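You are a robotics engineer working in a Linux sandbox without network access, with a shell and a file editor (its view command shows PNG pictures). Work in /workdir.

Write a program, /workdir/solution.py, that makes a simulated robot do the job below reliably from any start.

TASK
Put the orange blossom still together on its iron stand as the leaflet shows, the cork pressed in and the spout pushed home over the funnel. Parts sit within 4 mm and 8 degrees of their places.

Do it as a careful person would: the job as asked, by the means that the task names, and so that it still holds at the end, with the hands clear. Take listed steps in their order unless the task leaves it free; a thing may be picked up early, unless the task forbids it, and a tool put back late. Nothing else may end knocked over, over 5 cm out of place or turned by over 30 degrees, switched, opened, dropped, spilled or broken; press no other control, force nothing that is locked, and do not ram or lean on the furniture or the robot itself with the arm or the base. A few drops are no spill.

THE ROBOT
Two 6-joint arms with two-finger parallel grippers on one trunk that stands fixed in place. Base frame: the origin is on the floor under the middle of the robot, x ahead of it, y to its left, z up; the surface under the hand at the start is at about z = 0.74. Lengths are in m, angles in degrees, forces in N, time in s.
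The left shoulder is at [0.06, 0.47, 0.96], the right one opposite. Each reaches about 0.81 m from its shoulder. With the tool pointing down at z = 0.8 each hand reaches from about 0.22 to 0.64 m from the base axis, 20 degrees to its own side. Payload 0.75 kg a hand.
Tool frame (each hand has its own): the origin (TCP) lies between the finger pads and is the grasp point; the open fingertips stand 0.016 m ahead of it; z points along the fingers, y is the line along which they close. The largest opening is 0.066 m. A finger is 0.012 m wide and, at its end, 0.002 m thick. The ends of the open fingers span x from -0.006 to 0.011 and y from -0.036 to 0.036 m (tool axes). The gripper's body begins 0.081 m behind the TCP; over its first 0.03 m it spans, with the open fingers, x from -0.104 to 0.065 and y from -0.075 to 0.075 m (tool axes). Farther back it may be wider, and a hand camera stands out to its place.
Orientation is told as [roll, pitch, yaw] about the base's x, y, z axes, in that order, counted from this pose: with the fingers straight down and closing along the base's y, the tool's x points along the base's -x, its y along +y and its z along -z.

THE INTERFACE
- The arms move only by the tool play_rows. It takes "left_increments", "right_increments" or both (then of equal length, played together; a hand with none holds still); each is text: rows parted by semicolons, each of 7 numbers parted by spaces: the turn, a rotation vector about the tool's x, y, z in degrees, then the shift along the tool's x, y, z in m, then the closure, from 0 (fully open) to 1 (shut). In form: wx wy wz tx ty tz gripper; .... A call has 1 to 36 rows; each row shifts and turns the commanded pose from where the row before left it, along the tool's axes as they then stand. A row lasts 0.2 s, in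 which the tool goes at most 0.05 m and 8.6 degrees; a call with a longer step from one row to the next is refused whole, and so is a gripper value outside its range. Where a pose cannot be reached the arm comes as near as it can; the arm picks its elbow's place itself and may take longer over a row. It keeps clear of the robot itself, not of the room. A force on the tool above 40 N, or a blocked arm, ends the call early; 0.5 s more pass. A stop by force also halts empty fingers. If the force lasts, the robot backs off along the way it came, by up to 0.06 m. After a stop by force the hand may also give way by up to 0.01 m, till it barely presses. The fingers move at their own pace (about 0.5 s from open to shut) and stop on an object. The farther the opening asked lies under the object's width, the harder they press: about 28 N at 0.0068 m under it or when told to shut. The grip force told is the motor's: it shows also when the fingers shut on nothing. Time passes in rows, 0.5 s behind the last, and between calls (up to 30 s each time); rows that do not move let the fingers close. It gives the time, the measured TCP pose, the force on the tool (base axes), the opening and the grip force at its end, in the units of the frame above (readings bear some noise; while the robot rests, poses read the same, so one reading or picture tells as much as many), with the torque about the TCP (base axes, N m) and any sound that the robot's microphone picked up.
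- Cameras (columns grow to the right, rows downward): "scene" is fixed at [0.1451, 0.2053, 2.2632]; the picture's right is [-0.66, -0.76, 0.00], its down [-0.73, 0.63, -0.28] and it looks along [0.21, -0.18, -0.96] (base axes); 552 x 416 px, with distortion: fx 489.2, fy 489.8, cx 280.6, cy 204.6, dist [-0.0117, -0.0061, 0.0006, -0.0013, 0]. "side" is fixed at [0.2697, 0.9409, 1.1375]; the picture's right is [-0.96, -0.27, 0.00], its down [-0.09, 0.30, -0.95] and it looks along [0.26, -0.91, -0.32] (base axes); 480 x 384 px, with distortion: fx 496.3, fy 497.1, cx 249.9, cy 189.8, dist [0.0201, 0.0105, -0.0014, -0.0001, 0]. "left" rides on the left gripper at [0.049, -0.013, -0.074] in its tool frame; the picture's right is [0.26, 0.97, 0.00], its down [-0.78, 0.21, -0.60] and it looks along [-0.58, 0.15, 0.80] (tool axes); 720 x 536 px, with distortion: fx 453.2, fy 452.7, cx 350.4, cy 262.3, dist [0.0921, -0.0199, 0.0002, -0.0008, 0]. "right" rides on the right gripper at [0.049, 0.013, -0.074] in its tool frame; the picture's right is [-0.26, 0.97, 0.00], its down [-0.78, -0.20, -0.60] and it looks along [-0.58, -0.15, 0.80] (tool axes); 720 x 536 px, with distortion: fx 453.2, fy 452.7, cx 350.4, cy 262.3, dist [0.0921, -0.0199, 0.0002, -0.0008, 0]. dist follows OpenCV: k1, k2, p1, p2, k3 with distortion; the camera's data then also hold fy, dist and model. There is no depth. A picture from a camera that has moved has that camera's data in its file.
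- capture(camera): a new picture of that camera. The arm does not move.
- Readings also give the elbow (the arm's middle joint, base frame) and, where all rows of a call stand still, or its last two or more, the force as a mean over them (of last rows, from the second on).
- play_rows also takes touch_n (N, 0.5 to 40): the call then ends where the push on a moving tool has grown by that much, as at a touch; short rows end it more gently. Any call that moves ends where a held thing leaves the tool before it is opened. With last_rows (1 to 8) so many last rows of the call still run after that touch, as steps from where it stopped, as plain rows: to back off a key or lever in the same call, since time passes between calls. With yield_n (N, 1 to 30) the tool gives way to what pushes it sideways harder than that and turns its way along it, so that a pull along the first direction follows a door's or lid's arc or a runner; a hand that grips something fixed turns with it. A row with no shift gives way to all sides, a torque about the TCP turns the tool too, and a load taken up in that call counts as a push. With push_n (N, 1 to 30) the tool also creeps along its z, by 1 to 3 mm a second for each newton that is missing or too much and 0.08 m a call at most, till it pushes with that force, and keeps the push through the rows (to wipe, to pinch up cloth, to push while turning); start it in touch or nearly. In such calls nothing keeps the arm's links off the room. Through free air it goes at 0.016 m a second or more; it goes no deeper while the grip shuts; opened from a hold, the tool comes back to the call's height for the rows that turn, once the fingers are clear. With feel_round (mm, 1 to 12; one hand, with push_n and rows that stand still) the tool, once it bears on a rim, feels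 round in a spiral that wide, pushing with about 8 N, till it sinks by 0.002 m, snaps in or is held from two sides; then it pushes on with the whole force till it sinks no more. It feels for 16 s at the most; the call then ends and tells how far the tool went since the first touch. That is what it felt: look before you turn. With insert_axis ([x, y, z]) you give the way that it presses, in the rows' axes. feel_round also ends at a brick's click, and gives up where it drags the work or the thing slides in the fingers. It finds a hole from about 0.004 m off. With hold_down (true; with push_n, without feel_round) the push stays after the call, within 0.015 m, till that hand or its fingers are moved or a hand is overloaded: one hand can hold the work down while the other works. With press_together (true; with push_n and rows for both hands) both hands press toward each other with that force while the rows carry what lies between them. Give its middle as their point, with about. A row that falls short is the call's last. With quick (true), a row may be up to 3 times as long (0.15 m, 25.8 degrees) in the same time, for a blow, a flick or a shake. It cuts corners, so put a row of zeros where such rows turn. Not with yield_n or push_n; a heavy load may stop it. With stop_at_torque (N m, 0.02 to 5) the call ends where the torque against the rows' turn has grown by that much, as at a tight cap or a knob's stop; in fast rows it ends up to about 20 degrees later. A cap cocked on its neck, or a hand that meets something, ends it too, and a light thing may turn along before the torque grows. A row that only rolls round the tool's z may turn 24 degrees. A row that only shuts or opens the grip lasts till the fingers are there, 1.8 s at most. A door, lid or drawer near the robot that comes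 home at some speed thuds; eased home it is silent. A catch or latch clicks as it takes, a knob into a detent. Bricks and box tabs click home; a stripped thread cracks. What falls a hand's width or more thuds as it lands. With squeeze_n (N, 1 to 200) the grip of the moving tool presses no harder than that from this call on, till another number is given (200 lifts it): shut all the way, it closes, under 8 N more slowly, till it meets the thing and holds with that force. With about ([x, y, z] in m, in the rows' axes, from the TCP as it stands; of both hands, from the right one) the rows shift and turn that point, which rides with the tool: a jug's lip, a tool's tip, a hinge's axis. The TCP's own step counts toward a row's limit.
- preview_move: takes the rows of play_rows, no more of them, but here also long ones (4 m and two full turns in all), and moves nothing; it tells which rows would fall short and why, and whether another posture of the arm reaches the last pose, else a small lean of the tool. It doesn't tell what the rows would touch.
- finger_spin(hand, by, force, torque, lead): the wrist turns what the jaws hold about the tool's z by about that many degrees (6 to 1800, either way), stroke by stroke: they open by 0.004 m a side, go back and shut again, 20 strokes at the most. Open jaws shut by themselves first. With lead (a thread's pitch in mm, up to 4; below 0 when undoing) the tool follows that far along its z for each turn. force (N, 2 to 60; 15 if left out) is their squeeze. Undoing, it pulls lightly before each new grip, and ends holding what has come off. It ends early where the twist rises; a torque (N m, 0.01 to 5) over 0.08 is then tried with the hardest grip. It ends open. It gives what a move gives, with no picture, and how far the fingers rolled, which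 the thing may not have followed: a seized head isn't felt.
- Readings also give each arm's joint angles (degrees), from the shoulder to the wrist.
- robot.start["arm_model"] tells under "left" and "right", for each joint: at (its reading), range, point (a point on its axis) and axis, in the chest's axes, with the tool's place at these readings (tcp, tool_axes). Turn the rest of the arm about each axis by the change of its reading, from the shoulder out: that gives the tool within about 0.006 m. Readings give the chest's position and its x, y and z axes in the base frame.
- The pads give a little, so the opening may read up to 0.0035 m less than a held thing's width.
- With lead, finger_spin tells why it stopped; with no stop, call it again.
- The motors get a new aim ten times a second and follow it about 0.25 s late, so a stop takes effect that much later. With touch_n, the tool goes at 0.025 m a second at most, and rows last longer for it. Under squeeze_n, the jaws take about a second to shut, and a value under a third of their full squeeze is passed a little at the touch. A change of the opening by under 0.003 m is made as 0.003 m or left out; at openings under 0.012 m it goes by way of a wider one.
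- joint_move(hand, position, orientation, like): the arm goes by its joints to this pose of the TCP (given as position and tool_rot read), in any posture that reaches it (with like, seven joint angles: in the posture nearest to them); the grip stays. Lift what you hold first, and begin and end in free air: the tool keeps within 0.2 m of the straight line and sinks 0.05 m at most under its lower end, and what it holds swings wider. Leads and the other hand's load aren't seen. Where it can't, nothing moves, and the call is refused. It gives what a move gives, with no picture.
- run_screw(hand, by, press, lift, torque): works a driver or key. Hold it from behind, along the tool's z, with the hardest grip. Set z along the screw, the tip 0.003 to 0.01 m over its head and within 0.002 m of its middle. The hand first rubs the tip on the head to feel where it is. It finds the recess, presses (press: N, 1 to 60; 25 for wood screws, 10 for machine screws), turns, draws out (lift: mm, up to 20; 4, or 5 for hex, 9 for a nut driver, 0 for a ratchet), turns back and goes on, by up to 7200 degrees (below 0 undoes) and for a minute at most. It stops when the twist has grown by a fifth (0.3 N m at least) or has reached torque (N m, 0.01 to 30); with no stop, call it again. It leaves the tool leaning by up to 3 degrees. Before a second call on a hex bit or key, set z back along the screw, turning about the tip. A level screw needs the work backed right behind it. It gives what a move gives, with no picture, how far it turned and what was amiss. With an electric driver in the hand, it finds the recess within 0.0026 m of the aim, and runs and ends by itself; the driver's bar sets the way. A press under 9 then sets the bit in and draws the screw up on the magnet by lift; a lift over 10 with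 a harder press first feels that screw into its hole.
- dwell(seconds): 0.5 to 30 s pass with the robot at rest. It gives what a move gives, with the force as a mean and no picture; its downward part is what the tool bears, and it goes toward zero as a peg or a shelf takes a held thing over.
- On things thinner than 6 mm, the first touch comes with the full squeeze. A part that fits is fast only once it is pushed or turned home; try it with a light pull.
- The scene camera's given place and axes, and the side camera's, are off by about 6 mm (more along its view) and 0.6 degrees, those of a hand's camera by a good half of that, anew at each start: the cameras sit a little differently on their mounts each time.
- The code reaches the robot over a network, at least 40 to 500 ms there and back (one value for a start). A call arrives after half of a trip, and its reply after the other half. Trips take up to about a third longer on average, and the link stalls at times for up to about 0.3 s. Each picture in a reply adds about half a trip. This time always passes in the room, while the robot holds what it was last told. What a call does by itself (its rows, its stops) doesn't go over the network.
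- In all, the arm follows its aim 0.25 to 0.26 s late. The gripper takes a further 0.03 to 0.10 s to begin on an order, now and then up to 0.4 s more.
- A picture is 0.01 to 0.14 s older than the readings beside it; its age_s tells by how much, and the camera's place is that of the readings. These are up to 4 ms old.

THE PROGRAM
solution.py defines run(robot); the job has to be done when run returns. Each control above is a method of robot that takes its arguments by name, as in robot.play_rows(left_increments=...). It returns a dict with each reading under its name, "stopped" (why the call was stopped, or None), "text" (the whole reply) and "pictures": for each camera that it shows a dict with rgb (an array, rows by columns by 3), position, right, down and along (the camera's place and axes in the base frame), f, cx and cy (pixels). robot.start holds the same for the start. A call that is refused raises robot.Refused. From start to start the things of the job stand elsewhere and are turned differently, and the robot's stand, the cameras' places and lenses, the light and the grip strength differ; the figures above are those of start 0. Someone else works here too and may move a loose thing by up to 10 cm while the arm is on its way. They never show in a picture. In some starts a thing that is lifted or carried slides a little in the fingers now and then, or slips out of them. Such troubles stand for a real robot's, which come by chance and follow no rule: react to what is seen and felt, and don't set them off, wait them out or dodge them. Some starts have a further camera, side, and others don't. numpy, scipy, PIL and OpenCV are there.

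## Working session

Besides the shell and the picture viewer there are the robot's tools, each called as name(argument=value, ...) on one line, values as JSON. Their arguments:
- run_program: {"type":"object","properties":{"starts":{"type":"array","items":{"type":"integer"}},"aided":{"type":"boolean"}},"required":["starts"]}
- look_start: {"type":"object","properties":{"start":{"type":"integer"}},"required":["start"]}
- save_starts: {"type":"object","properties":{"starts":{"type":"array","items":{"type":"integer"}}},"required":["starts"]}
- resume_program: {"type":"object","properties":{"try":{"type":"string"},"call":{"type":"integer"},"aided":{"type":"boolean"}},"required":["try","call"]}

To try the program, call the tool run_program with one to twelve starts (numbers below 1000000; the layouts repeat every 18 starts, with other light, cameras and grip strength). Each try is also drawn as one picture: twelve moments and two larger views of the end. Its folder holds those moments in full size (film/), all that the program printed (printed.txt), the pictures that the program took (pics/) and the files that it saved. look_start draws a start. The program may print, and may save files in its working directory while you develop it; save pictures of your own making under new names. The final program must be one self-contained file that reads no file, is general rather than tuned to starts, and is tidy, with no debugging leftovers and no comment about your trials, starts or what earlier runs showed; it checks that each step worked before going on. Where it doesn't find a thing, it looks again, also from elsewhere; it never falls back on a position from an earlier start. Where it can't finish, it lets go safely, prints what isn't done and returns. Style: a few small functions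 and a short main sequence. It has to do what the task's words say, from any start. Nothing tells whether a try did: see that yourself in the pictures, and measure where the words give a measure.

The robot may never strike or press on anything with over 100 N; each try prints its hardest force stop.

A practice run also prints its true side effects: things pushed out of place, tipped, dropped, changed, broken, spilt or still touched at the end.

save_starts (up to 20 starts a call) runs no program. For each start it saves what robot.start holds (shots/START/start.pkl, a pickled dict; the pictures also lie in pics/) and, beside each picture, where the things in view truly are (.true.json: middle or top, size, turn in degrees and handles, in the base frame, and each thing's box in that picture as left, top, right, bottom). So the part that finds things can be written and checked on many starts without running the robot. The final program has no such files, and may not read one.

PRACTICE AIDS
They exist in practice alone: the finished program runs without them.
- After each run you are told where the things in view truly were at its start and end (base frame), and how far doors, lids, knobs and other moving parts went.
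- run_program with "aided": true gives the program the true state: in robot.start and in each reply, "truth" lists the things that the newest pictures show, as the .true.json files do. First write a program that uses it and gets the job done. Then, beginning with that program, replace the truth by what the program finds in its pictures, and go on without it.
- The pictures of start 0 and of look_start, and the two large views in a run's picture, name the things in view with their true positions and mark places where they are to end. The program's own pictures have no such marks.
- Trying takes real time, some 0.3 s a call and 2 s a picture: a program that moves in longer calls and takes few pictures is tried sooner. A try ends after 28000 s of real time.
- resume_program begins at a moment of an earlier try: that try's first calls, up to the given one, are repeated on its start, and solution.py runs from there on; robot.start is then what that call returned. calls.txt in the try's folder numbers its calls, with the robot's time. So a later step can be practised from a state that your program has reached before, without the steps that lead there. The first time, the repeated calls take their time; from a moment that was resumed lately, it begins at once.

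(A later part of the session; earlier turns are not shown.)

```bash
cd /workdir && ls && wc -l src/*.py && cat build.py && cat dev/hook.py
```

```text
__pycache__
build.py
d
dev
dump.py
mont.py
old
pics
runs
shots
solution.py
src
start0
truth.py
v
   121 src/a_head.py
   153 src/b_shape.py
    75 src/c0_kin.py
    97 src/c1_parts.py
   131 src/d_things.py
   217 src/e_view.py
   129 src/f_arm.py
   197 src/g_bench.py
   146 src/h_find.py
   206 src/i_plan.py
   144 src/j_hands.py
   241 src/k_seat.py
   175 src/l_stand.py
   121 src/m_main.py
  2153 total
import sys,glob,base64,zlib,os
src=''.join(open(f).read() for f in sorted(glob.glob('/workdir/src/*.py'))); snaps={}
for extra in sys.argv[1:]:
    if extra.endswith('.pkl'):
        call=int(extra[-8:-4]); t=[float(l.split()[1]) for l in open(os.path.dirname(extra)+'/calls.txt') if l.split()[0]==str(call)][0]
        snaps[t]=base64.b64encode(zlib.compress(open(extra,'rb').read())).decode()
    else: src+='\n\n'+open('/workdir/dev/'+extra+'.py').read()
if snaps: src+='\nSNAP=%r\n'%snaps
open('/workdir/solution.py','w').write(src)
import pickle,time,base64,zlib,traceback
np.set_printoptions(precision=1,suppress=True,linewidth=200,sign=' ')
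_print=print
class Dev:
    limit=1200; step=0; skip=0; depth=0; troubles=[]; calls=0; pics=0; t0=time.time(); truth={}; clock=0; f=open('log.txt','w'); tape=[]; force={}; errs={}
def log(*a):
    _print('%3d %4.0f'%(Dev.calls,Dev.clock),*a,file=Dev.f,flush=True)
class Rec:
    def __init__(s,r): s.r=r; s.start=r.start; s.Refused=r.Refused
    def __getattr__(s,n):
        def f(**k):
            d=getattr(s.r,n)(**k); Dev.calls+=1; Dev.clock=d.get('clock',Dev.clock)
            if 'truth' in d and n=='capture': Dev.truth={TRUE_NAMES[t['name']]:t for t in (d['truth']['things'] if isinstance(d['truth'],dict) else d['truth']) if t['name'] in TRUE_NAMES}
            for h in('left','right'):
                if h+'_contact_force' in d: Dev.force[h]=np.array(d[h+'_contact_force'])
            for key in d:
                if 'sound' in key or 'heard' in key: log('SOUND',key,d[key])
            if d.get('stopped'): log('STOP',d['stopped'])
            Dev.last=d; Dev.tape.append(('reply',Dev.calls,n,k,{a:v for a,v in d.items() if a not in('pictures','text','truth')}))
            if Dev.calls>Dev.limit: raise SystemError('call limit')
            return d
        return f
def snapshot(b):
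    T=b.doubt.things
    return dict(P=b.doubt.P.astype('f8'),things=[(T.index(t.parent) if t.parent else None,t.local) for t in T],lost={k:p.lost for k,p in b.parts.items()},
        arms=[dict(aim=a.aim,sag=a.sag,bare_sag=a.bare_sag,slack=a.slack,opening=a.opening,gap=a.gap,held=a.held and a.held.name,read=a.joints.read) for a in b.arms],
        top=getattr(b,'top',None),surveyed=b.surveyed,calls=Dev.calls,pics=Dev.pics,step=Dev.step,snapped=b.snapped,berth=b.berth,fallen={k:p.fallen for k,p in b.parts.items()})
def revive(b,s):
    while len(b.doubt.things)<len(s['things']): Thing(b.doubt)
    T=b.doubt.things; b.doubt.P=s['P'].copy()
    for t,(p,l) in zip(T,s['things']): t.parent,t.local=(None if p is None else T[p]),l
    for k,v in s['lost'].items(): b.parts[k].lost=v
    for a,d in zip(b.arms,s['arms']):
        d=dict(d); a.joints.read=d.pop('read'); h=d.pop('held'); a.held=h and b.parts[h]; a.__dict__.update(d)
    b.top=s['top']; b.surveyed=s['surveyed']; Dev.calls=s['calls']; Dev.pics=s['pics']; Dev.skip=s['step']; b.snapped=s['snapped']; b.berth=s['berth']
    for k,v in s['fallen'].items(): b.parts[k].fallen=v
def mark(b,name):
    pickle.dump(snapshot(b),open('snap_%04d.pkl'%Dev.calls,'wb')); log('=====',name); name in('end','inspect') and pickle.dump(Dev.tape,open('tape.pkl','wb'))
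def _hook(b,arm,view,scores,shown,lost):
    Dev.pics+=1; sc=b.scenery(arm)
    im=overlay(view,sc[:-1],sc); nm=lambda t:getattr(t,'name','f')
    txt=' '.join('%s %.2f'%(nm(t)[:5],s) for t,s in scores.items())+''.join(' +'+p.name for p in lost if not p.lost)
    label(im,'%d %s '%(Dev.calls,arm.name[0])+txt); cv2.imwrite('o%04d.jpg'%Dev.calls,im,[1,85])
    extra=''
    if any(p.lost for p in lost): extra+=' LOST '+','.join(p.name for p in lost if p.lost)
    Dev.errs.update({k:1000*(b.parts[k].middle()-apply(b.parts[k].at,b.parts[k].shape.middle)+apply(b.parts[k].at,np.array(CENTRES[k])/1000)-t['centre']) for k,t in Dev.truth.items() if not b.parts[k].lost})
    p=getattr(Dev,'part',None)
    if p is not None and p.name in Dev.truth and not p.lost:
        t=Dev.truth[p.name]; extra+=' | err %s tilt %.1f/%.1f'%(Dev.errs[p.name],angle(p.at[:3,2],UP),t['tilt'])
        if p.name in('cooler','spout','stand'): extra+=' yaw %.1f/%.1f'%(heading(p.at[:3,0]),t['yaw'])
        s=p.kind.support
        if s in Dev.errs and norm((p.middle()-b.parts[s].middle())[:2])<0.16:
            extra+=' rel %s'%(Dev.errs[p.name]-Dev.errs[s])
    if p is not None and p.kind.support and not p.lost:
        o=p.middle()-apply(b.parts[p.kind.support].at@p.kind.seat,p.shape.middle)
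        if norm(o)<0.1: extra+=' off %s'%(1000*o)
    for a in b.arms:
        if a.held is not None: c=change(PAD,a.pad.local); extra+=' pad %s'%np.r_[c[:3]*1000,np.degrees(c[3:])]
    log('look',arm.name[0],txt+extra)
    pic=Dev.last['pictures'][arm.name]; cam=pose(pic['position'],np.c_[pic['right'],pic['down'],pic['along']])
    Dev.tape.append(('look',Dev.calls,arm.name,view.lens.at,{k:p.at for k,p in b.parts.items() if not p.lost},[f.at for a in b.arms for f in a.fingers],sc[-1].balls,
        {k:v for k,v in pic.items() if k!='rgb'},cam,links(arm.side,arm.joints.read)[6],{nm(t):s for t,s in scores.items()},Dev.truth,[a.held and a.held.name for a in b.arms]))
    cv2.imwrite('r%04d.png'%Dev.calls,pic['rgb'][:,:,::-1])
Bench.hook=_hook
def _wrap(cls,name,after=None,before=None):
    f=getattr(cls,name) if cls else globals()[name]
    def g(*a,**k):
        if before: before(*a,**k)
        r=f(*a,**k)
        if after: after(r,*a,**k)
        return r
    if cls: setattr(cls,name,g)
    else: globals()[name]=g
def _followed(r,b,paths,**k):
  for arm,path in paths.items():
    want=b.arms and arm.joints.parent.at@links(arm.side,path[-1])[6]@arm.tool.local; c=change(want,arm.tool.at)
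    log('  go',arm.name[0],len(path),'at',np.round(arm.tool.at[:3,3]*1000).astype(int),'miss',c[:3]*1000,'%.1fd'%np.degrees(norm(c[3:])),'sag',arm.sag,'F',arm.force,'gap %.1f'%(arm.gap*1000))
_wrap(Bench,'follow',_followed)
def _played(r,b,paths,**k):
    for a,p in paths.items(): Dev.tape.append(('play',Dev.calls,a.name,joints_for(a.side,a.aim),a.joints.read.copy(),np.array(p)-a.joints.local,a.held and a.held.name,Dev.force[a.name],Dev.clock))
_wrap(Bench,'play',_played)
_wrap(Bench,'grip',lambda r,b,arm,*a,**k:log('grip',arm.name[0],'gap %.1f'%(arm.gap*1000),'force',Dev.last[arm.name+'_gripper_force']))
def _carry(b,part,leg):
    Dev.part=part
    if leg.arm is None: return log('LEG none')
    T=part.at@leg.grip; E=(leg.support.at if leg.support else UPRIGHT)@leg.local@leg.grip
    log('LEG',part.name,leg.arm.name,'ease %.2f'%leg.ease,'to',leg.support.name if leg.support else leg.local[:2,3]*1000,'tilt %.0f az %.0f -> tilt %.0f az %.0f'%(angle(T[:3,2],-UP),heading(T[:3,2]),angle(E[:3,2],-UP),heading(E[:3,2])))
_wrap(None,'carry',None,_carry)
for _n in('take','set_down','let_go','inspect','free_hands','review'): _wrap(None,_n,None,lambda b,*a,_n=_n,**k:mark(b,_n))
for _n in('press_down','press_cork','look_over'): _wrap(None,_n,None,lambda b,*a,_n=_n,**k:mark(b,_n))
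for _n in('run','lower','rise'): _wrap(Seating,_n,None,lambda s,*a,_n=_n,**k:mark(s.bench,'seat.'+_n))
_wrap(Seating,'look',lambda r,s,*a:log('offset %.1f %.1f turned %.1f'%tuple(np.array(s.offset())*(1000,1000,1))))
def _part(b,p,*a): Dev.part=p
_wrap(None,'inspect',None,_part)
def _sat(r,b,p,*a):
    if p.parent: log('SITS',p.name,r,'%.1f %.1f %.1f'%tuple(np.array(misfit(p,b.parts[p.kind.support].at@p.kind.seat))*(1000,1000,1)))
_wrap(None,'sits',_sat)
def _pull(b,arm,part,grip,track):
    Dev.part=part; log('LEG pull',part.name,arm.name,*['%s %.0f'%(1000*t[:2,3],heading(t[:3,0])) for t in track[[0,-1]]])
_wrap(None,'pull',None,_pull)
def print(*a):
    log(*a); Dev.troubles.append(str(a[0]))
_persist=persist
def persist(b,step,*details):
    if Dev.depth==0:
        Dev.step+=1
        if Dev.step<Dev.skip: return
        if Dev.step==Dev.skip and any(a.held for a in b.arms): free_hands(b)
    def guarded(b,*d):
        if d: Dev.part=d[0]
        try: return step(b,*d)
        except (Trouble,Failure,SystemError): raise
        except Exception as e: log('BUG',traceback.format_exc()); raise Trouble('BUG %r'%e)
    log('STEP',step.__name__,*[d.name for d in details[:1]]); Dev.depth+=1
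    try: _persist(b,guarded,*details)
    finally: Dev.depth-=1
_init=Bench.__init__
def _begin(b,robot):
    _init(b,robot); Dev.bench=b
    if 'SNAP' in globals(): revive(b,pickle.loads(zlib.decompress(base64.b64decode(SNAP[min(SNAP,key=lambda t:abs(t-robot.start['clock']))]))))
Bench.__init__=_begin
_run=run
def run(robot):
    try: _run(Rec(robot))
    except Exception: log(traceback.format_exc()); _print(traceback.format_exc()[-200:])
    mark(Dev.bench,'end'); _print(Dev.calls,'calls',len(Dev.troubles),'troubles',*[t[:120] for t in Dev.troubles if t.startswith('Giv')])
```

```bash
cd /workdir && cat src/a_head.py src/b_shape.py src/c0_kin.py src/c1_parts.py src/d_things.py
```

```text
"""Puts the orange blossom still together on its iron stand, in the leaflet's order."""
import copy
import itertools
from collections import namedtuple

import cv2
import numpy as np
from scipy.spatial import ConvexHull, cKDTree
from scipy.spatial.distance import cdist
from scipy.spatial.transform import Rotation

TABLE = 0.74
UP = np.array([0.0, 0.0, 1.0])


class Trouble(Exception):
    """A step did not go as it should."""


class Failure(Exception):
    """A step went wrong too often to try it again."""


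# ---------------------------------------------------------------- poses (4 x 4 matrices; m, degrees)

def unit(v):
    v = np.asarray(v, float)
    return v / (np.linalg.norm(v, axis=-1, keepdims=True) + 1e-12)


def norm(v):
    return float(np.linalg.norm(v))


def wrap(degrees):
    return (degrees + 180) % 360 - 180


def pose(p=(0, 0, 0), R=np.eye(3)):
    """A pose, or an array of them."""
    T = np.zeros(np.broadcast_shapes(np.shape(p)[:-1], R.shape[:-2]) + (4, 4))
    T[..., :3, :3], T[..., :3, 3], T[..., 3, 3] = R, p, 1
    return T


def turn(axis, degrees):
    """The pose that turns about the x, y or z axis (0, 1, 2)."""
    c, s = np.cos(np.radians(degrees)), np.sin(np.radians(degrees))
    i, j = (axis + 1) % 3, (axis + 2) % 3
    T = pose(np.zeros(np.shape(degrees) + (3,)))
    T[..., i, i], T[..., i, j], T[..., j, i], T[..., j, j] = c, -s, s, c
    return T


def inv(T):
    return np.linalg.inv(T)


def apply(T, points):
    points = np.asarray(points, float)
    return points @ np.swapaxes(T[..., :3, :3], -1, -2) + (T[..., None, :3, 3] if T.ndim > 2 else T[:3, 3])


def shifted(T, by):
    return pose(T[..., :3, 3] + by, T[..., :3, :3])


def nudged(T, step):
    """T shifted by step[:3] and turned about its own origin by the rotation vector step[3:]."""
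    return pose(T[:3, 3] + step[:3], cv2.Rodrigues(np.asarray(step[3:], float))[0] @ T[:3, :3])


def change(A, B):
    """The step that nudges pose A into pose B."""
    return np.r_[B[:3, 3] - A[:3, 3], Rotation.from_matrix(B[:3, :3] @ A[:3, :3].T).as_rotvec()]


def heading(v):
    return float(np.degrees(np.arctan2(v[1], v[0])))


def level(degrees):
    return turn(2, degrees)[:3, 0]


def angle(a, b):
    return float(np.degrees(np.arccos(np.clip(unit(a) @ unit(b), -1, 1))))


def between(A, B, shares):
    """Poses on the straight way from A to B."""
    steps = np.outer(shares, change(A, B))
    return pose(A[:3, 3] + steps[:, :3], Rotation.from_rotvec(steps[:, 3:]).as_matrix() @ A[:3, :3])


def pointing(azimuth, tilt, spin=0):
    """A tool that leans from straight down towards the azimuth, its camera on the lower side unless spun."""
    return turn(2, azimuth) @ turn(1, 180 - np.asarray(tilt, float)) @ turn(2, spin)


def grid(*values):
    """All combinations of the values, as one array for each."""
    return [g.ravel() for g in np.meshgrid(*values, indexing="ij")]


def distinct(*columns):
    """The numbers of the rows that don't repeat an earlier one."""
    return np.sort(np.unique(np.c_[*columns], axis=0, return_index=True)[1])


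def mm(x, y, z):
    return pose(np.stack(np.broadcast_arrays(x, y, z), -1) / 1000)


def frame(z, x=(1, 0, 0), p=(0, 0, 0)):
    """A pose with the given z axis, its x axis as near to x as can be."""
    z = unit(z)
    y = np.cross(z, x)
    y = unit(y if norm(y) > 1e-6 else np.cross(z, (0, 1, 0)))
    return pose(p, np.c_[np.cross(y, z), y, z])


# ---------------------------------------------------------------- shapes

BACKGROUND, COPPER, BRASS, CORK, WOOD, IRON, TIN, GLASS, HAND, UNKNOWN = range(10)
# How each material differs from the table in redness, warmth and darkness: just across its outline, and all over.
LOOKS = np.array([[0, 0, 0], [.28, .46, 0], [.14, .44, 0], [.15, .31, 0], [.21, .28, .15],
                  [.04, .08, .6], [.05, .1, 0], [-.03, -.05, .03], [.03, .06, .65], [0, 0, 0]])
FILLS = np.array([[0, 0, .03], [.34, .66, .45], [.2, .57, .3], [.16, .35, .1], [.23, .34, .4],
                  [.12, .29, .8], [.06, .12, .08], [-.08, -.09, .2]])
Lathe = namedtuple("Lathe", "profile stuff at")
Prism = namedtuple("Prism", "bottom top stuff")


def lathe(profile, stuff, at=(0, 0, 0), axis=(0, 0, 1)):
    """A turned piece; its profile (radius, height in mm) runs outward, up and back in."""
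    return Lathe(np.array(profile, float) / 1000, stuff, frame(axis, p=np.array(at) / 1000))


def band(radius, height, thick):
    ring = [(radius - 1, height - thick / 2), (radius + .3, height - thick / 2), (radius + .3, height + thick / 2),
            (radius - 1, height + thick / 2)]
    return lathe(ring, BRASS)


def pipe(points, radius, stuff):
    """A bent tube through the points (mm)."""
    points = np.array(points, float)
    return [lathe([(radius, -.3), (radius, norm(b - a) + .3)], stuff, a, b - a) for a, b in zip(points, points[1:])]


def prism(outline, low, high, stuff):
    """A convex slab over an anticlockwise outline (mm)."""
    bottom, top = (np.c_[outline, np.full(len(outline), z)] / 1000 for z in (low, high))
    return Prism(bottom, top, stuff)


def rounded(corners, radius):
    """The outline that runs round anticlockwise corners at a distance."""
    corners = np.array(corners, float)
    outward = [heading(b - a) - 90 for a, b in zip(np.roll(corners, 1, 0), corners)]
    return np.array([c + radius * level(t)[:2] for c, a, b in zip(corners, outward, np.roll(outward, -1))
                     for t in np.linspace(a, a + (b - a) % 360, 5)])


def thinned(points, apart):
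    return points[np.unique(np.round(points / apart), axis=0, return_index=True)[1]]


def skin(piece):
    """Points all over a turned piece."""
    line = np.vstack([np.linspace(a, b, 2 + int(norm(b - a) / 0.005)) for a, b in zip(piece.profile, piece.profile[1:])])
    phi, i = grid(np.linspace(0, 2 * np.pi, 120), range(len(line)))
    return apply(piece.at, np.c_[line[i, 0] * np.cos(phi), line[i, 0] * np.sin(phi), line[i, 1]])


class Shape:
    """Turned pieces and convex slabs, which can be hit by rays and tell where their edges show."""

    def __init__(self, *pieces):
        self.lathes = [p for p in pieces if isinstance(p, Lathe)]
        self.prisms = [p for p in pieces if isinstance(p, Prism)]
        self.planes = []
        seams = [s for p in self.lathes for s in self._circles(p)] + [s for p in self.prisms for s in self._ridges(p)]
        self.seams = np.vstack(seams)
        self.skin = thinned(np.vstack([self.seams[:, :3], *map(skin, self.lathes)]), 0.003)
        self.middle = (self.seams[:, :3].min(0) + self.seams[:, :3].max(0)) / 2
        self.radius = np.linalg.norm(self.seams[:, :3] - self.middle, axis=1).max() + 0.001

    @staticmethod
    def _seam(points, tangents, before, after, convex):
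        """Rows of: point, tangent, the normals on both sides, convex or not, number along the seam."""
        n = len(points)
        return np.c_[points, *(np.broadcast_to(v, (n, 3)) for v in (tangents, before, after)),
                     np.full(n, convex), np.arange(n)]

    def _circles(self, piece):
        steps = unit(np.diff(piece.profile, axis=0))
        for i, (r, z) in enumerate(piece.profile):
            a, b = steps[max(i - 1, 0)], steps[min(i, len(steps) - 1)]
            if r > 1e-4:
                phi = np.linspace(0, 2 * np.pi, int(2000 * np.pi * r), endpoint=False)
                out = np.c_[np.cos(phi), np.sin(phi), 0 * phi] @ piece.at[:3, :3].T
                axis = piece.at[:3, 2]
                yield self._seam(piece.at[:3, 3] + r * out + z * axis, np.cross(axis, out), a[1] * out - a[0] * axis,
                                 b[1] * out - b[0] * axis, a[0] * b[1] >= a[1] * b[0])

    def _ridges(self, piece):
        bottom, top = piece.bottom, piece.top
        following = np.roll(np.arange(len(top)), -1)
        sides = unit(np.cross(bottom[following] - bottom, top - bottom))
        up = unit(np.cross(top[1] - top[0], top[2] - top[1]))
        normals = np.vstack([sides, up, -up])
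        self.planes.append((normals, (normals * np.vstack([bottom, top[0], bottom[0]])).sum(1)))
        for i, j in enumerate(following):
            for a, b, m, n in ((bottom[i], bottom[j], sides[i], -up), (top[i], top[j], sides[i], up),
                               (bottom[j], top[j], sides[i], sides[j])):
                count = max(1, int(1000 * norm(b - a)))
                yield self._seam(a + np.outer((np.arange(count) + .5) / count, b - a), unit(b - a), m, n, True)

    def edges(self, eye, stride):
        """Outlines and creases as seen from eye, stride mm apart: points, tangents and outward directions."""
        s = self.seams[(self.seams[:, 13] + stride // 2) % stride == 0]
        front = [((eye - s[:, :3]) * s[:, k:k + 3]).sum(1) > 0 for k in (6, 9)]
        crease = (s[:, 6:9] * s[:, 9:12]).sum(1) < 0.6
        s = s[(front[0] != front[1]) & (s[:, 12] > 0) | front[0] & front[1] & crease]
        found = [np.c_[s[:, :6], unit(s[:, 6:9] + s[:, 9:12])]]
        for piece in self.lathes:
            x, y, z = apply(inv(piece.at), eye)
            for a, b in zip(piece.profile, piece.profile[1:]):
                dr, dz = unit(b - a)
                cosine = (dz * a[0] + dr * (z - a[1])) / (dz * np.hypot(x, y) + 1e-12)
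                count = round(1000 * norm(b - a) / stride)
                if dz > 0.02 and abs(cosine) < 1 and count:
                    line = a + np.outer((np.arange(count) + .5) / count, b - a)
                    for phi in np.arctan2(y, x) + np.arccos(cosine) * np.array([1, -1]):
                        plane = np.array([piece.at[:3, :2] @ [np.cos(phi), np.sin(phi)], piece.at[:3, 2]])
                        ways = np.r_[[dr, dz] @ plane, [dz, -dr] @ plane]
                        found.append(np.c_[piece.at[:3, 3] + line @ plane, np.tile(ways, (count, 1))])
        return np.vstack(found)

    def cast(self, eye, rays):
        """How far each unit ray from eye runs till it hits, and the material there."""
        far, stuff = np.full(len(rays), np.inf), np.zeros(len(rays), int)
        offset = self.middle - eye
        near = np.flatnonzero(offset @ offset - np.maximum(rays @ offset, 0) ** 2 < self.radius ** 2)
        if len(near):
            hits = [(self._hit_lathe(p, eye, rays[near]), p.stuff) for p in self.lathes]
            hits += [(self._hit_prism(*planes, eye, rays[near]), p.stuff) for p, planes in zip(self.prisms, self.planes)]
            depths = np.array([h[0] for h in hits])
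            far[near] = depths.min(0)
            stuff[near] = np.array([h[1] for h in hits])[depths.argmin(0)]
        return far, stuff

    @staticmethod
    def _hit_lathe(piece, eye, rays):
        o, d = apply(inv(piece.at), eye), (rays @ piece.at[:3, :3]).T[:, :, None]
        (r0, z0), (r1, z1) = piece.profile[:-1].T, piece.profile[1:].T
        z1 = np.where(abs(z1 - z0) < 1e-6, z0 + 1e-6, z1)
        slope = (r1 - r0) / (z1 - z0)
        r, dr = r0 + slope * (o[2] - z0), slope * d[2]
        a, b, c = d[0] ** 2 + d[1] ** 2 - dr ** 2, o[0] * d[0] + o[1] * d[1] - r * dr, o[0] ** 2 + o[1] ** 2 - r ** 2
        with np.errstate(all="ignore"):
            t = (-b + np.sqrt(b * b - a * c) * np.array([-1, 1])[:, None, None]) / a
            share = (o[2] + t * d[2] - z0) / (z1 - z0)
            return np.where((t > 0.005) & (share >= 0) & (share <= 1), t, np.inf).min((0, 2))

    @staticmethod
    def _hit_prism(normals, offsets, eye, rays):
        rate = rays @ normals.T + 1e-12
        t = (offsets - normals @ eye) / rate
        enter, leave = np.where(rate < 0, t, 0).max(1), np.where(rate > 0, t, np.inf).min(1)
        return np.where(enter < leave, enter, np.inf)



# ---------------------------------------------------------------- the arms' geometry

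# Joint by joint: the axis it turns about and the link that follows it.
LINKS = ((2, (0, 0, 0)), (1, (0.06, 0, 0.3)), (1, (0, 0, 0.3)), (2, (0, 0, 0)), (1, (0, 0, 0)), (2, (0, 0, 0.1998)))
UPPER_ARM, FOREARM, WRIST_TO_TCP = (norm(LINKS[i][1]) for i in (1, 2, 5))
BEND = np.degrees(np.arctan2(0.06, 0.3))
# The joint angles that are used: within the ranges, and away from a straight elbow or wrist.
LOWEST, HIGHEST = np.array([-110, -70, 24, -165, 12, -168]), np.array([110, 67, 150, 165, 122, 168])


def shoulder(side):
    return np.array([0.06, 0.47 * side, 0.96])


def links(side, joints):
    """The poses of the six joints and of the tool. Side is 1 for the left arm and -1 for the right."""
    joints = np.asarray(joints, float)
    T, poses = pose(shoulder(side)), []
    for i, (axis, link) in enumerate(LINKS):
        T = T @ turn(axis, joints[..., i] * (-side if axis == 2 else 1))
        poses.append(T)
        T = T @ pose(link)
    return np.stack([*poses, T], -3)


def joint_slopes(side, joints):
    """How the tool is nudged by a radian of each joint."""
    poses = links(side, joints)
    axes = np.array([T[:3, axis] * (-side if axis == 2 else 1) for T, (axis, _) in zip(poses, LINKS)])
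    return np.c_[np.cross(axes, poses[6, :3, 3] - poses[:6, :3, 3]), axes].T


def joints_for(side, tool):
    """The joint angles for tool poses; out of reach, the elbow comes out straight."""
    x, y, z = np.moveaxis(tool[..., :3, 3] - WRIST_TO_TCP * tool[..., :3, 2] - shoulder(side), -1, 0)
    d = np.sqrt(x * x + y * y + z * z)
    swing = np.degrees(np.arctan2(y, x))
    inner = np.arccos(np.clip((UPPER_ARM ** 2 + d * d - FOREARM ** 2) / (2 * UPPER_ARM * d), -1, 1))
    lift = np.degrees(np.arctan2(np.hypot(x, y), z) - inner) - BEND
    elbow = np.degrees(np.arccos(np.clip((d * d - UPPER_ARM ** 2 - FOREARM ** 2) / (2 * UPPER_ARM * FOREARM), -1, 1))) + BEND
    M = turn(1, -lift - elbow) @ turn(2, -swing) @ tool
    wrist = np.degrees([np.arctan2(M[..., 1, 2], M[..., 0, 2]), np.arccos(np.clip(M[..., 2, 2], -1, 1)),
                        np.arctan2(M[..., 2, 1], -M[..., 2, 0])])
    return np.stack([-side * swing, lift, elbow, -side * wrist[0], wrist[1], -side * wrist[2]], -1)


def strain(side, joints):
    """About the torque (N m) with which the shoulder holds up the arm's own weight."""
    levers = np.linalg.norm(links(side, joints)[..., :2, 3] - shoulder(side)[:2], axis=-1)
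    return levers @ (0, 0, 8.6, 7.7, 0, 0, 4)


def finger(side):
    def end(x0, x1, y0, y1, z):
        return np.array([(x0, side * y0, z), (x1, side * y0, z), (x1, side * y1, z), (x0, side * y1, z)])[::side] / 1000
    return Prism(end(-30.3, 25, 8, 37.8, -65), end(-1.2, 8.9, 0, 1.5, 16.1), HAND)


def hand_balls(side, gap):
    """Balls that fill the hand, the fingers' first: rows of x, y, z in the tool's frame, radius and room wanted."""
    balls = [(*(f.top[i] + share * (f.bottom[i] - f.top[i]) + (0, way * gap / 2, 0)), 0.004 * share, 0.003 + 0.012 * share)
             for way in (1, -1) for f in [finger(way)] for i in range(4) for share in (0, .06, .14, .25, .4, .55, .7, .85, 1)]
    body = [(0, y, -96, 23) for y in range(-58, 59, 29)] + [(56, -13 * side, -83, 14), (36, -13 * side, -100, 12)]
    body += [(-82, 0, -97, 28), (-45, 0, -115, 16), (0, 0, -130, 30), (0, 0, -165, 36), (0, 0, -200, 42)]
    return np.vstack([balls, np.c_[body, np.full(len(body), 20)] / 1000])


FINGER_BALLS = 72
FOREARM_BALLS = np.array([(0, 0, z, 0.036, 0.03) for z in np.arange(0, 0.27, 0.045)])


def camera_mount(side):
    return frame((-0.5774, 0.1528 * side, 0.802), (0.2563 * side, 0.9666, 0), (0.0487, -0.013 * side, -0.0737))


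# ---------------------------------------------------------------- the things on the table (mm)

# Grips are tool poses in a part's frame, on a place of the given width. Rests are the ways in which it
# can lie on the table, the usual one first. Its seat is its pose on its support, reached from the entry.
Kind = namedtuple("Kind", "shape rests grips width support seat entry", defaults=[None] * 5)
PAD = mm(3, 0, 8)
SEATS = (-60, 90)
CUP = (-86.2, 0, 80)


def grips(radius, heights, tilts, back=0, inward=0, rise=0):
    """Grips all round a part's axis that close along its radius, and rise by so many mm for each degree of tilt."""
    around, height, tilt, way, spin = grid(range(0, 360, 10), heights, tilts, (90, -90) if radius else (90,), (0, 180))
    ahead = np.sign(radius * way) * (tilt / 26) ** 3   # a leaning finger overlaps a wall behind its tip
    pinch = turn(2, around) @ mm(radius, ahead, height + rise * tilt) @ turn(1, inward)
    return pinch @ pointing(way, tilt, spin) @ mm(0, 0, -back) @ inv(PAD)


def sleeve_grips():
    side, roll, tilt, spin = grid((90, -90), (-30, -15, 0, 15, 30), range(-30, 61, 10), (0, 180))
    return mm(24, 0, 0) @ turn(0, side + roll) @ pointing(180, tilt, spin) @ mm(0, 0, -4) @ inv(PAD)


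def knob(low, high, top, stuff):
    return lathe([(7, low), (7, high)], stuff), lathe([(0, high), (10.7, high), (10.7, top - 1.5), (9.2, top), (0, top)], BRASS)


def seat_ring(x, outer, inner):
    profile = [(outer + .5, 4.4), (outer, 4.4), (outer, 16.8), (inner, 16.8), (inner - 2.2, 11.8), (inner - 2.2, 4.4), (inner - 2.7, 4.4)]
    return lathe(profile, IRON, (x, 0, 0))


def block(half, height):
    square = half * np.array([(-1, -1), (1, -1), (1, 1), (-1, 1)])
    return Shape(prism(square, 0, height, WOOD), lathe([(8, height), (8, height + .1), (7.9, height + .1), (7.9, height)], WOOD))


UPRIGHT = pose()
STEEP = (20, 30, 40, 50, 60)
KINDS = {
    "stand": Kind(
        Shape(prism(rounded([(-100.5, -33.9), (100.5, -17.5), (100.5, 17.5), (-100.5, 33.9)], 29.5), 0, 4.4, IRON),
              seat_ring(SEATS[0], 56.1, 53.1), seat_ring(SEATS[1], 33.5, 31)),
        [UPRIGHT], np.vstack([mm(x, 0, 0) @ grips(r, [16.5], STEEP) for x, r in zip(SEATS, (54, 32))]), 5),
    "boiler": Kind(
        Shape(lathe([(0, 0), (47.9, 0), (47.9, 14), (58.4, 25), (68.4, 39.5), (70.5, 54.8), (65.3, 71.5), (56.3, 83.6),
                     (56.1, 100), (52.9, 100), (52.9, 90)], COPPER)),
        [UPRIGHT], grips(54.5, [91], STEEP, rise=0.1), 3.2, "stand", mm(SEATS[0], 0, 4.9), mm(0, 0, 12)),
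    "pan": Kind(
        Shape(lathe([(48.3, 0), (50, 0), (50, 12), (59, 12), (64.7, 22), (64.7, 64.4), (72.7, 65), (72.7, 73), (72, 73), (70.2, 69),
                     (61, 69), (61, 16), (48.2, 16), (48.2, 0), (48.3, 0)], COPPER), band(64.7, 45.9, 2.5)),
        [UPRIGHT], grips(66.85, [67], (0, 10, 20, 30), -16, 15), 12.4, "boiler", mm(0, 0, 88), mm(0, 0, 12)),
    "sieve": Kind(
        Shape(lathe([(0, 0), (55.4, 0), (55.4, 3.4), (0, 3.4)], TIN), *knob(3.4, 16.7, 31, BRASS)),
        [UPRIGHT], grips(0, [26], (0, 10, 20, 25, 30, 35)), 21.4, "pan", mm(0, 0, 16), mm(0, 0, 57)),
    "ring": Kind(
        Shape(lathe([(61, 0), (68, 0), (68, 10), (60.2, 10), (60.2, 0), (61, 0)], CORK)),
        [UPRIGHT], grips(64.1, [14.5], STEEP), 7.8, "pan", mm(0, 0, 69), mm(0, 0, 4)),
    "cooler": Kind(
        Shape(lathe([(0, 0), (57.1, 0), (58.3, 5.6), (58.3, 16.9), (68.9, 16.9), (68.9, 21.5), (66.1, 24.1), (66.1, 105),
                     (62.9, 105), (62.9, 30)], COPPER), band(66.1, 50.1, 2),
              lathe([(8.8, 64), (8.8, 70), (4.7, 70), (4.7, 104), (3.7, 106), (0, 106)], BRASS, (0, 0, 31.9), (1, 0, 0)),
              *pipe([(-65, 0, 47), (-80.2, 0, 47), (-84.4, 0, 48.8), (-86.2, 0, 53), (-86.2, 0, 61)], 5.9, BRASS),
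              lathe([(5.9, -20), (10.4, -15), (10.4, 0), (7.3, 0), (7.3, -15), (0, -15)], BRASS, CUP)),
        [UPRIGHT], grips(64.5, [86], STEEP, rise=0.2), 3.2, "pan", mm(0, 0, 62.1), mm(0, 0, 17)),
    "cork": Kind(
        Shape(lathe([(0, 0), (5.8, 0), (7, 3.5), (7, 11.4), (11, 11.4), (11, 27), (0, 27)], CORK)),
        [mm(0, 0, 27) @ turn(0, 180), mm(0, 0, 11) @ turn(1, 90) @ mm(0, 0, -16)],
        grips(0, [15, 19], (30, 45, 60, 75, 90, 105, 120, 128, 135, 143, 150), 3), 22, "cooler", mm(*CUP) @ mm(0, 0, -10.2), mm(0, 0, 10.2)),
    "lid": Kind(
        Shape(lathe([(0, 0), (58.8, 0), (58.8, 7.1), (68, 7.1), (68, 8.8), (46, 17.4), (20, 22), (0, 24)], COPPER),
              *knob(23, 35.6, 50, COPPER)),
        [UPRIGHT], grips(0, [45], (10, *STEEP)), 21.2, "cooler", mm(0, 0, 98), mm(0, 0, 7)),
    "bottle": Kind(
        Shape(lathe([(0, 0), (26.8, 0), (26.8, 59.8), (21.8, 73.7), (11.4, 83.6), (11.4, 104), (7.8, 104), (7.8, 83.6)], GLASS)),
        [UPRIGHT, mm(0, 0, 26.8) @ turn(1, 90) @ mm(0, 0, -50)], grips(0, [94], range(10, 81, 10)), 22.8,
        "stand", mm(SEATS[1], 0, 4.9), mm(0, 0, 12)),
    "funnel": Kind(
        Shape(lathe([(0, 0), (5.6, 0), (7, 4.1), (7, 12.7), (25.5, 35.7), (25.5, 46), (24.2, 46), (24.2, 37), (4.8, 19.7),
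                     (4.8, 1)], TIN)),
        [UPRIGHT, mm(0, 0, 18.8) @ turn(1, 62) @ mm(0, 0, -28)], grips(0, [41], range(10, 81, 10)), 51,
        "bottle", mm(0, 0, 86), mm(0, 0, 18)),
    "spout": Kind(
        Shape(lathe([(0, 30), (6.5, 30), (6.5, 0), (8.5, 0), (8.5, 36.6), (5, 43)], BRASS, axis=(1, 0, 0)),
              *pipe([(43, 0, 0), (65.4, 0, 0), (70.8, 0, -1.1), (75.5, 0, -4.2), (78.6, 0, -8.8), (79.7, 0, -14.3)], 5, COPPER),
              lathe([(5, 14.3), (5, 27), (0, 27)], COPPER, (79.7, 0, 0), (0, 0, -1))),
        [mm(0, 0, 8.2) @ turn(0, side) @ mm(-43, 0, 5) for side in (90, -90)], sleeve_grips(), 17,
        "cooler", mm(70, 0, 31.9), mm(36, 0, 0)),
    "cork block": Kind(block(22, 18), [UPRIGHT]),
    "funnel block": Kind(block(25, 22), [UPRIGHT]),
}
ORDER = ("boiler", "pan", "sieve", "ring", "cooler", "cork", "lid", "bottle", "funnel", "spout")
BLOCKS = ("cork block", "funnel block")
OBLONG = ("stand", "spout", *BLOCKS)
WEIGHTS = {"cooler": 4.5, "boiler": 3.5, "pan": 2.5}   # N; the others are light


# ---------------------------------------------------------------- poses that are known only so well

def spread(shift, degrees):
    """Standard deviations of a pose: mm along and degrees about three axes."""
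    return np.r_[np.broadcast_to(shift, 3) / 1000, np.radians(np.broadcast_to(degrees, 3))]


class Doubt:
    """The joint covariance of all things' poses, six states for each: a Kalman filter's memory."""

    def __init__(self):
        self.P, self.things = np.zeros((0, 0)), []

    def add(self, thing):
        self.things.append(thing)
        self.P = np.pad(self.P, (0, 6))
        return slice(len(self.P) - 6, len(self.P))

    def correct(self, step):
        for thing in self.things:
            if step[thing.slot].any():
                thing.correct(step[thing.slot])

    def save(self):
        return self.P.copy(), [(thing.parent, thing.local) for thing in self.things]

    def restore(self, saved):
        self.P = saved[0].copy()
        for thing, (parent, local) in zip(self.things, saved[1]):
            thing.parent, thing.local = parent, local


class Thing:
    """A pose that rides on its parent's, or lies in the room, perhaps with a shape."""

    round = False   # whether it looks the same however it is turned about its z axis

    def __init__(self, doubt, parent=None, local=UPRIGHT, unsure=0, shape=None):
        self.doubt, self.shape, self.slot = doubt, shape, doubt.add(self)
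        self.put(parent, local, unsure)

    def put(self, parent, local, unsure):
        self.parent, self.local = parent, local
        self.loosen(unsure, kept=0)

    def loosen(self, unsure, kept=1):
        P = self.doubt.P
        P[self.slot] *= kept
        P[:, self.slot] *= kept
        P[self.slot, self.slot] += np.diag(np.broadcast_to(unsure, 6) ** 2)

    def correct(self, step):
        self.local = nudged(self.local, step)

    @property
    def at(self):
        return self.parent.at @ self.local if self.parent else self.local

    def own_slopes(self):
        return np.kron(np.eye(2), self.parent.at[:3, :3]) if self.parent else np.eye(6)

    def slopes(self):
        """How each state of the filter nudges this pose."""
        J = np.zeros((6, len(self.doubt.P)))
        if self.parent:
            J = self.parent.slopes()
            J[:3] += np.cross(J[3:].T, self.at[:3, 3] - self.parent.at[:3, 3]).T
        J[:, self.slot] = self.own_slopes()
        return J

    def cast(self, eye, rays):
        at = self.at
        return self.shape.cast(apply(inv(at), eye), rays @ at[:3, :3])


class Joints(Thing):
    """An arm's joints; what is unsure is how far their true angles lie off the readings."""

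    def __init__(self, doubt, side):
        self.side, self.read, self.known = side, np.zeros(6), (None, None)
        super().__init__(doubt, Thing(doubt, unsure=spread(3.5, 0.1)), np.zeros(6), np.radians([1, 1, 1, 2.2, 2.2, 2.2]))

    def correct(self, step):
        self.local = self.local + np.degrees(step)

    @property
    def angles(self):
        return self.read + self.local

    def geometry(self):
        angles = self.angles
        if not np.array_equal(angles, self.known[0]):
            self.known = angles, (links(self.side, angles)[6], joint_slopes(self.side, angles))
        return self.known[1]

    @property
    def at(self):
        return self.parent.at @ self.geometry()[0]

    def own_slopes(self):
        return self.geometry()[1]


class Part(Thing):
    """A thing on the table. It is lost while its place is not known, and may lie askew once it has fallen."""

    def __init__(self, doubt, name):
        self.name, self.kind, self.lost, self.fallen = name, KINDS[name], True, False
        self.round = name not in (*OBLONG, "cooler")
        super().__init__(doubt, shape=self.kind.shape, local=pose((0, 0, -1)))

    def skin(self):
        return apply(self.at, self.shape.skin)

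    def middle(self):
        return apply(self.at, self.shape.middle)


class Balls:
    """Rows of x, y, z and radius that can hide things from a camera."""

    def __init__(self, balls):
        self.balls = balls

    def cast(self, eye, rays):
        offset = self.balls[:, :3] - eye
        along = rays @ offset.T
        hit = (along > 0) & ((offset * offset).sum(1) - along * along < self.balls[:, 3] ** 2)
        return np.where(hit, along - self.balls[:, 3], np.inf).min(1), np.full(len(rays), UNKNOWN)
```

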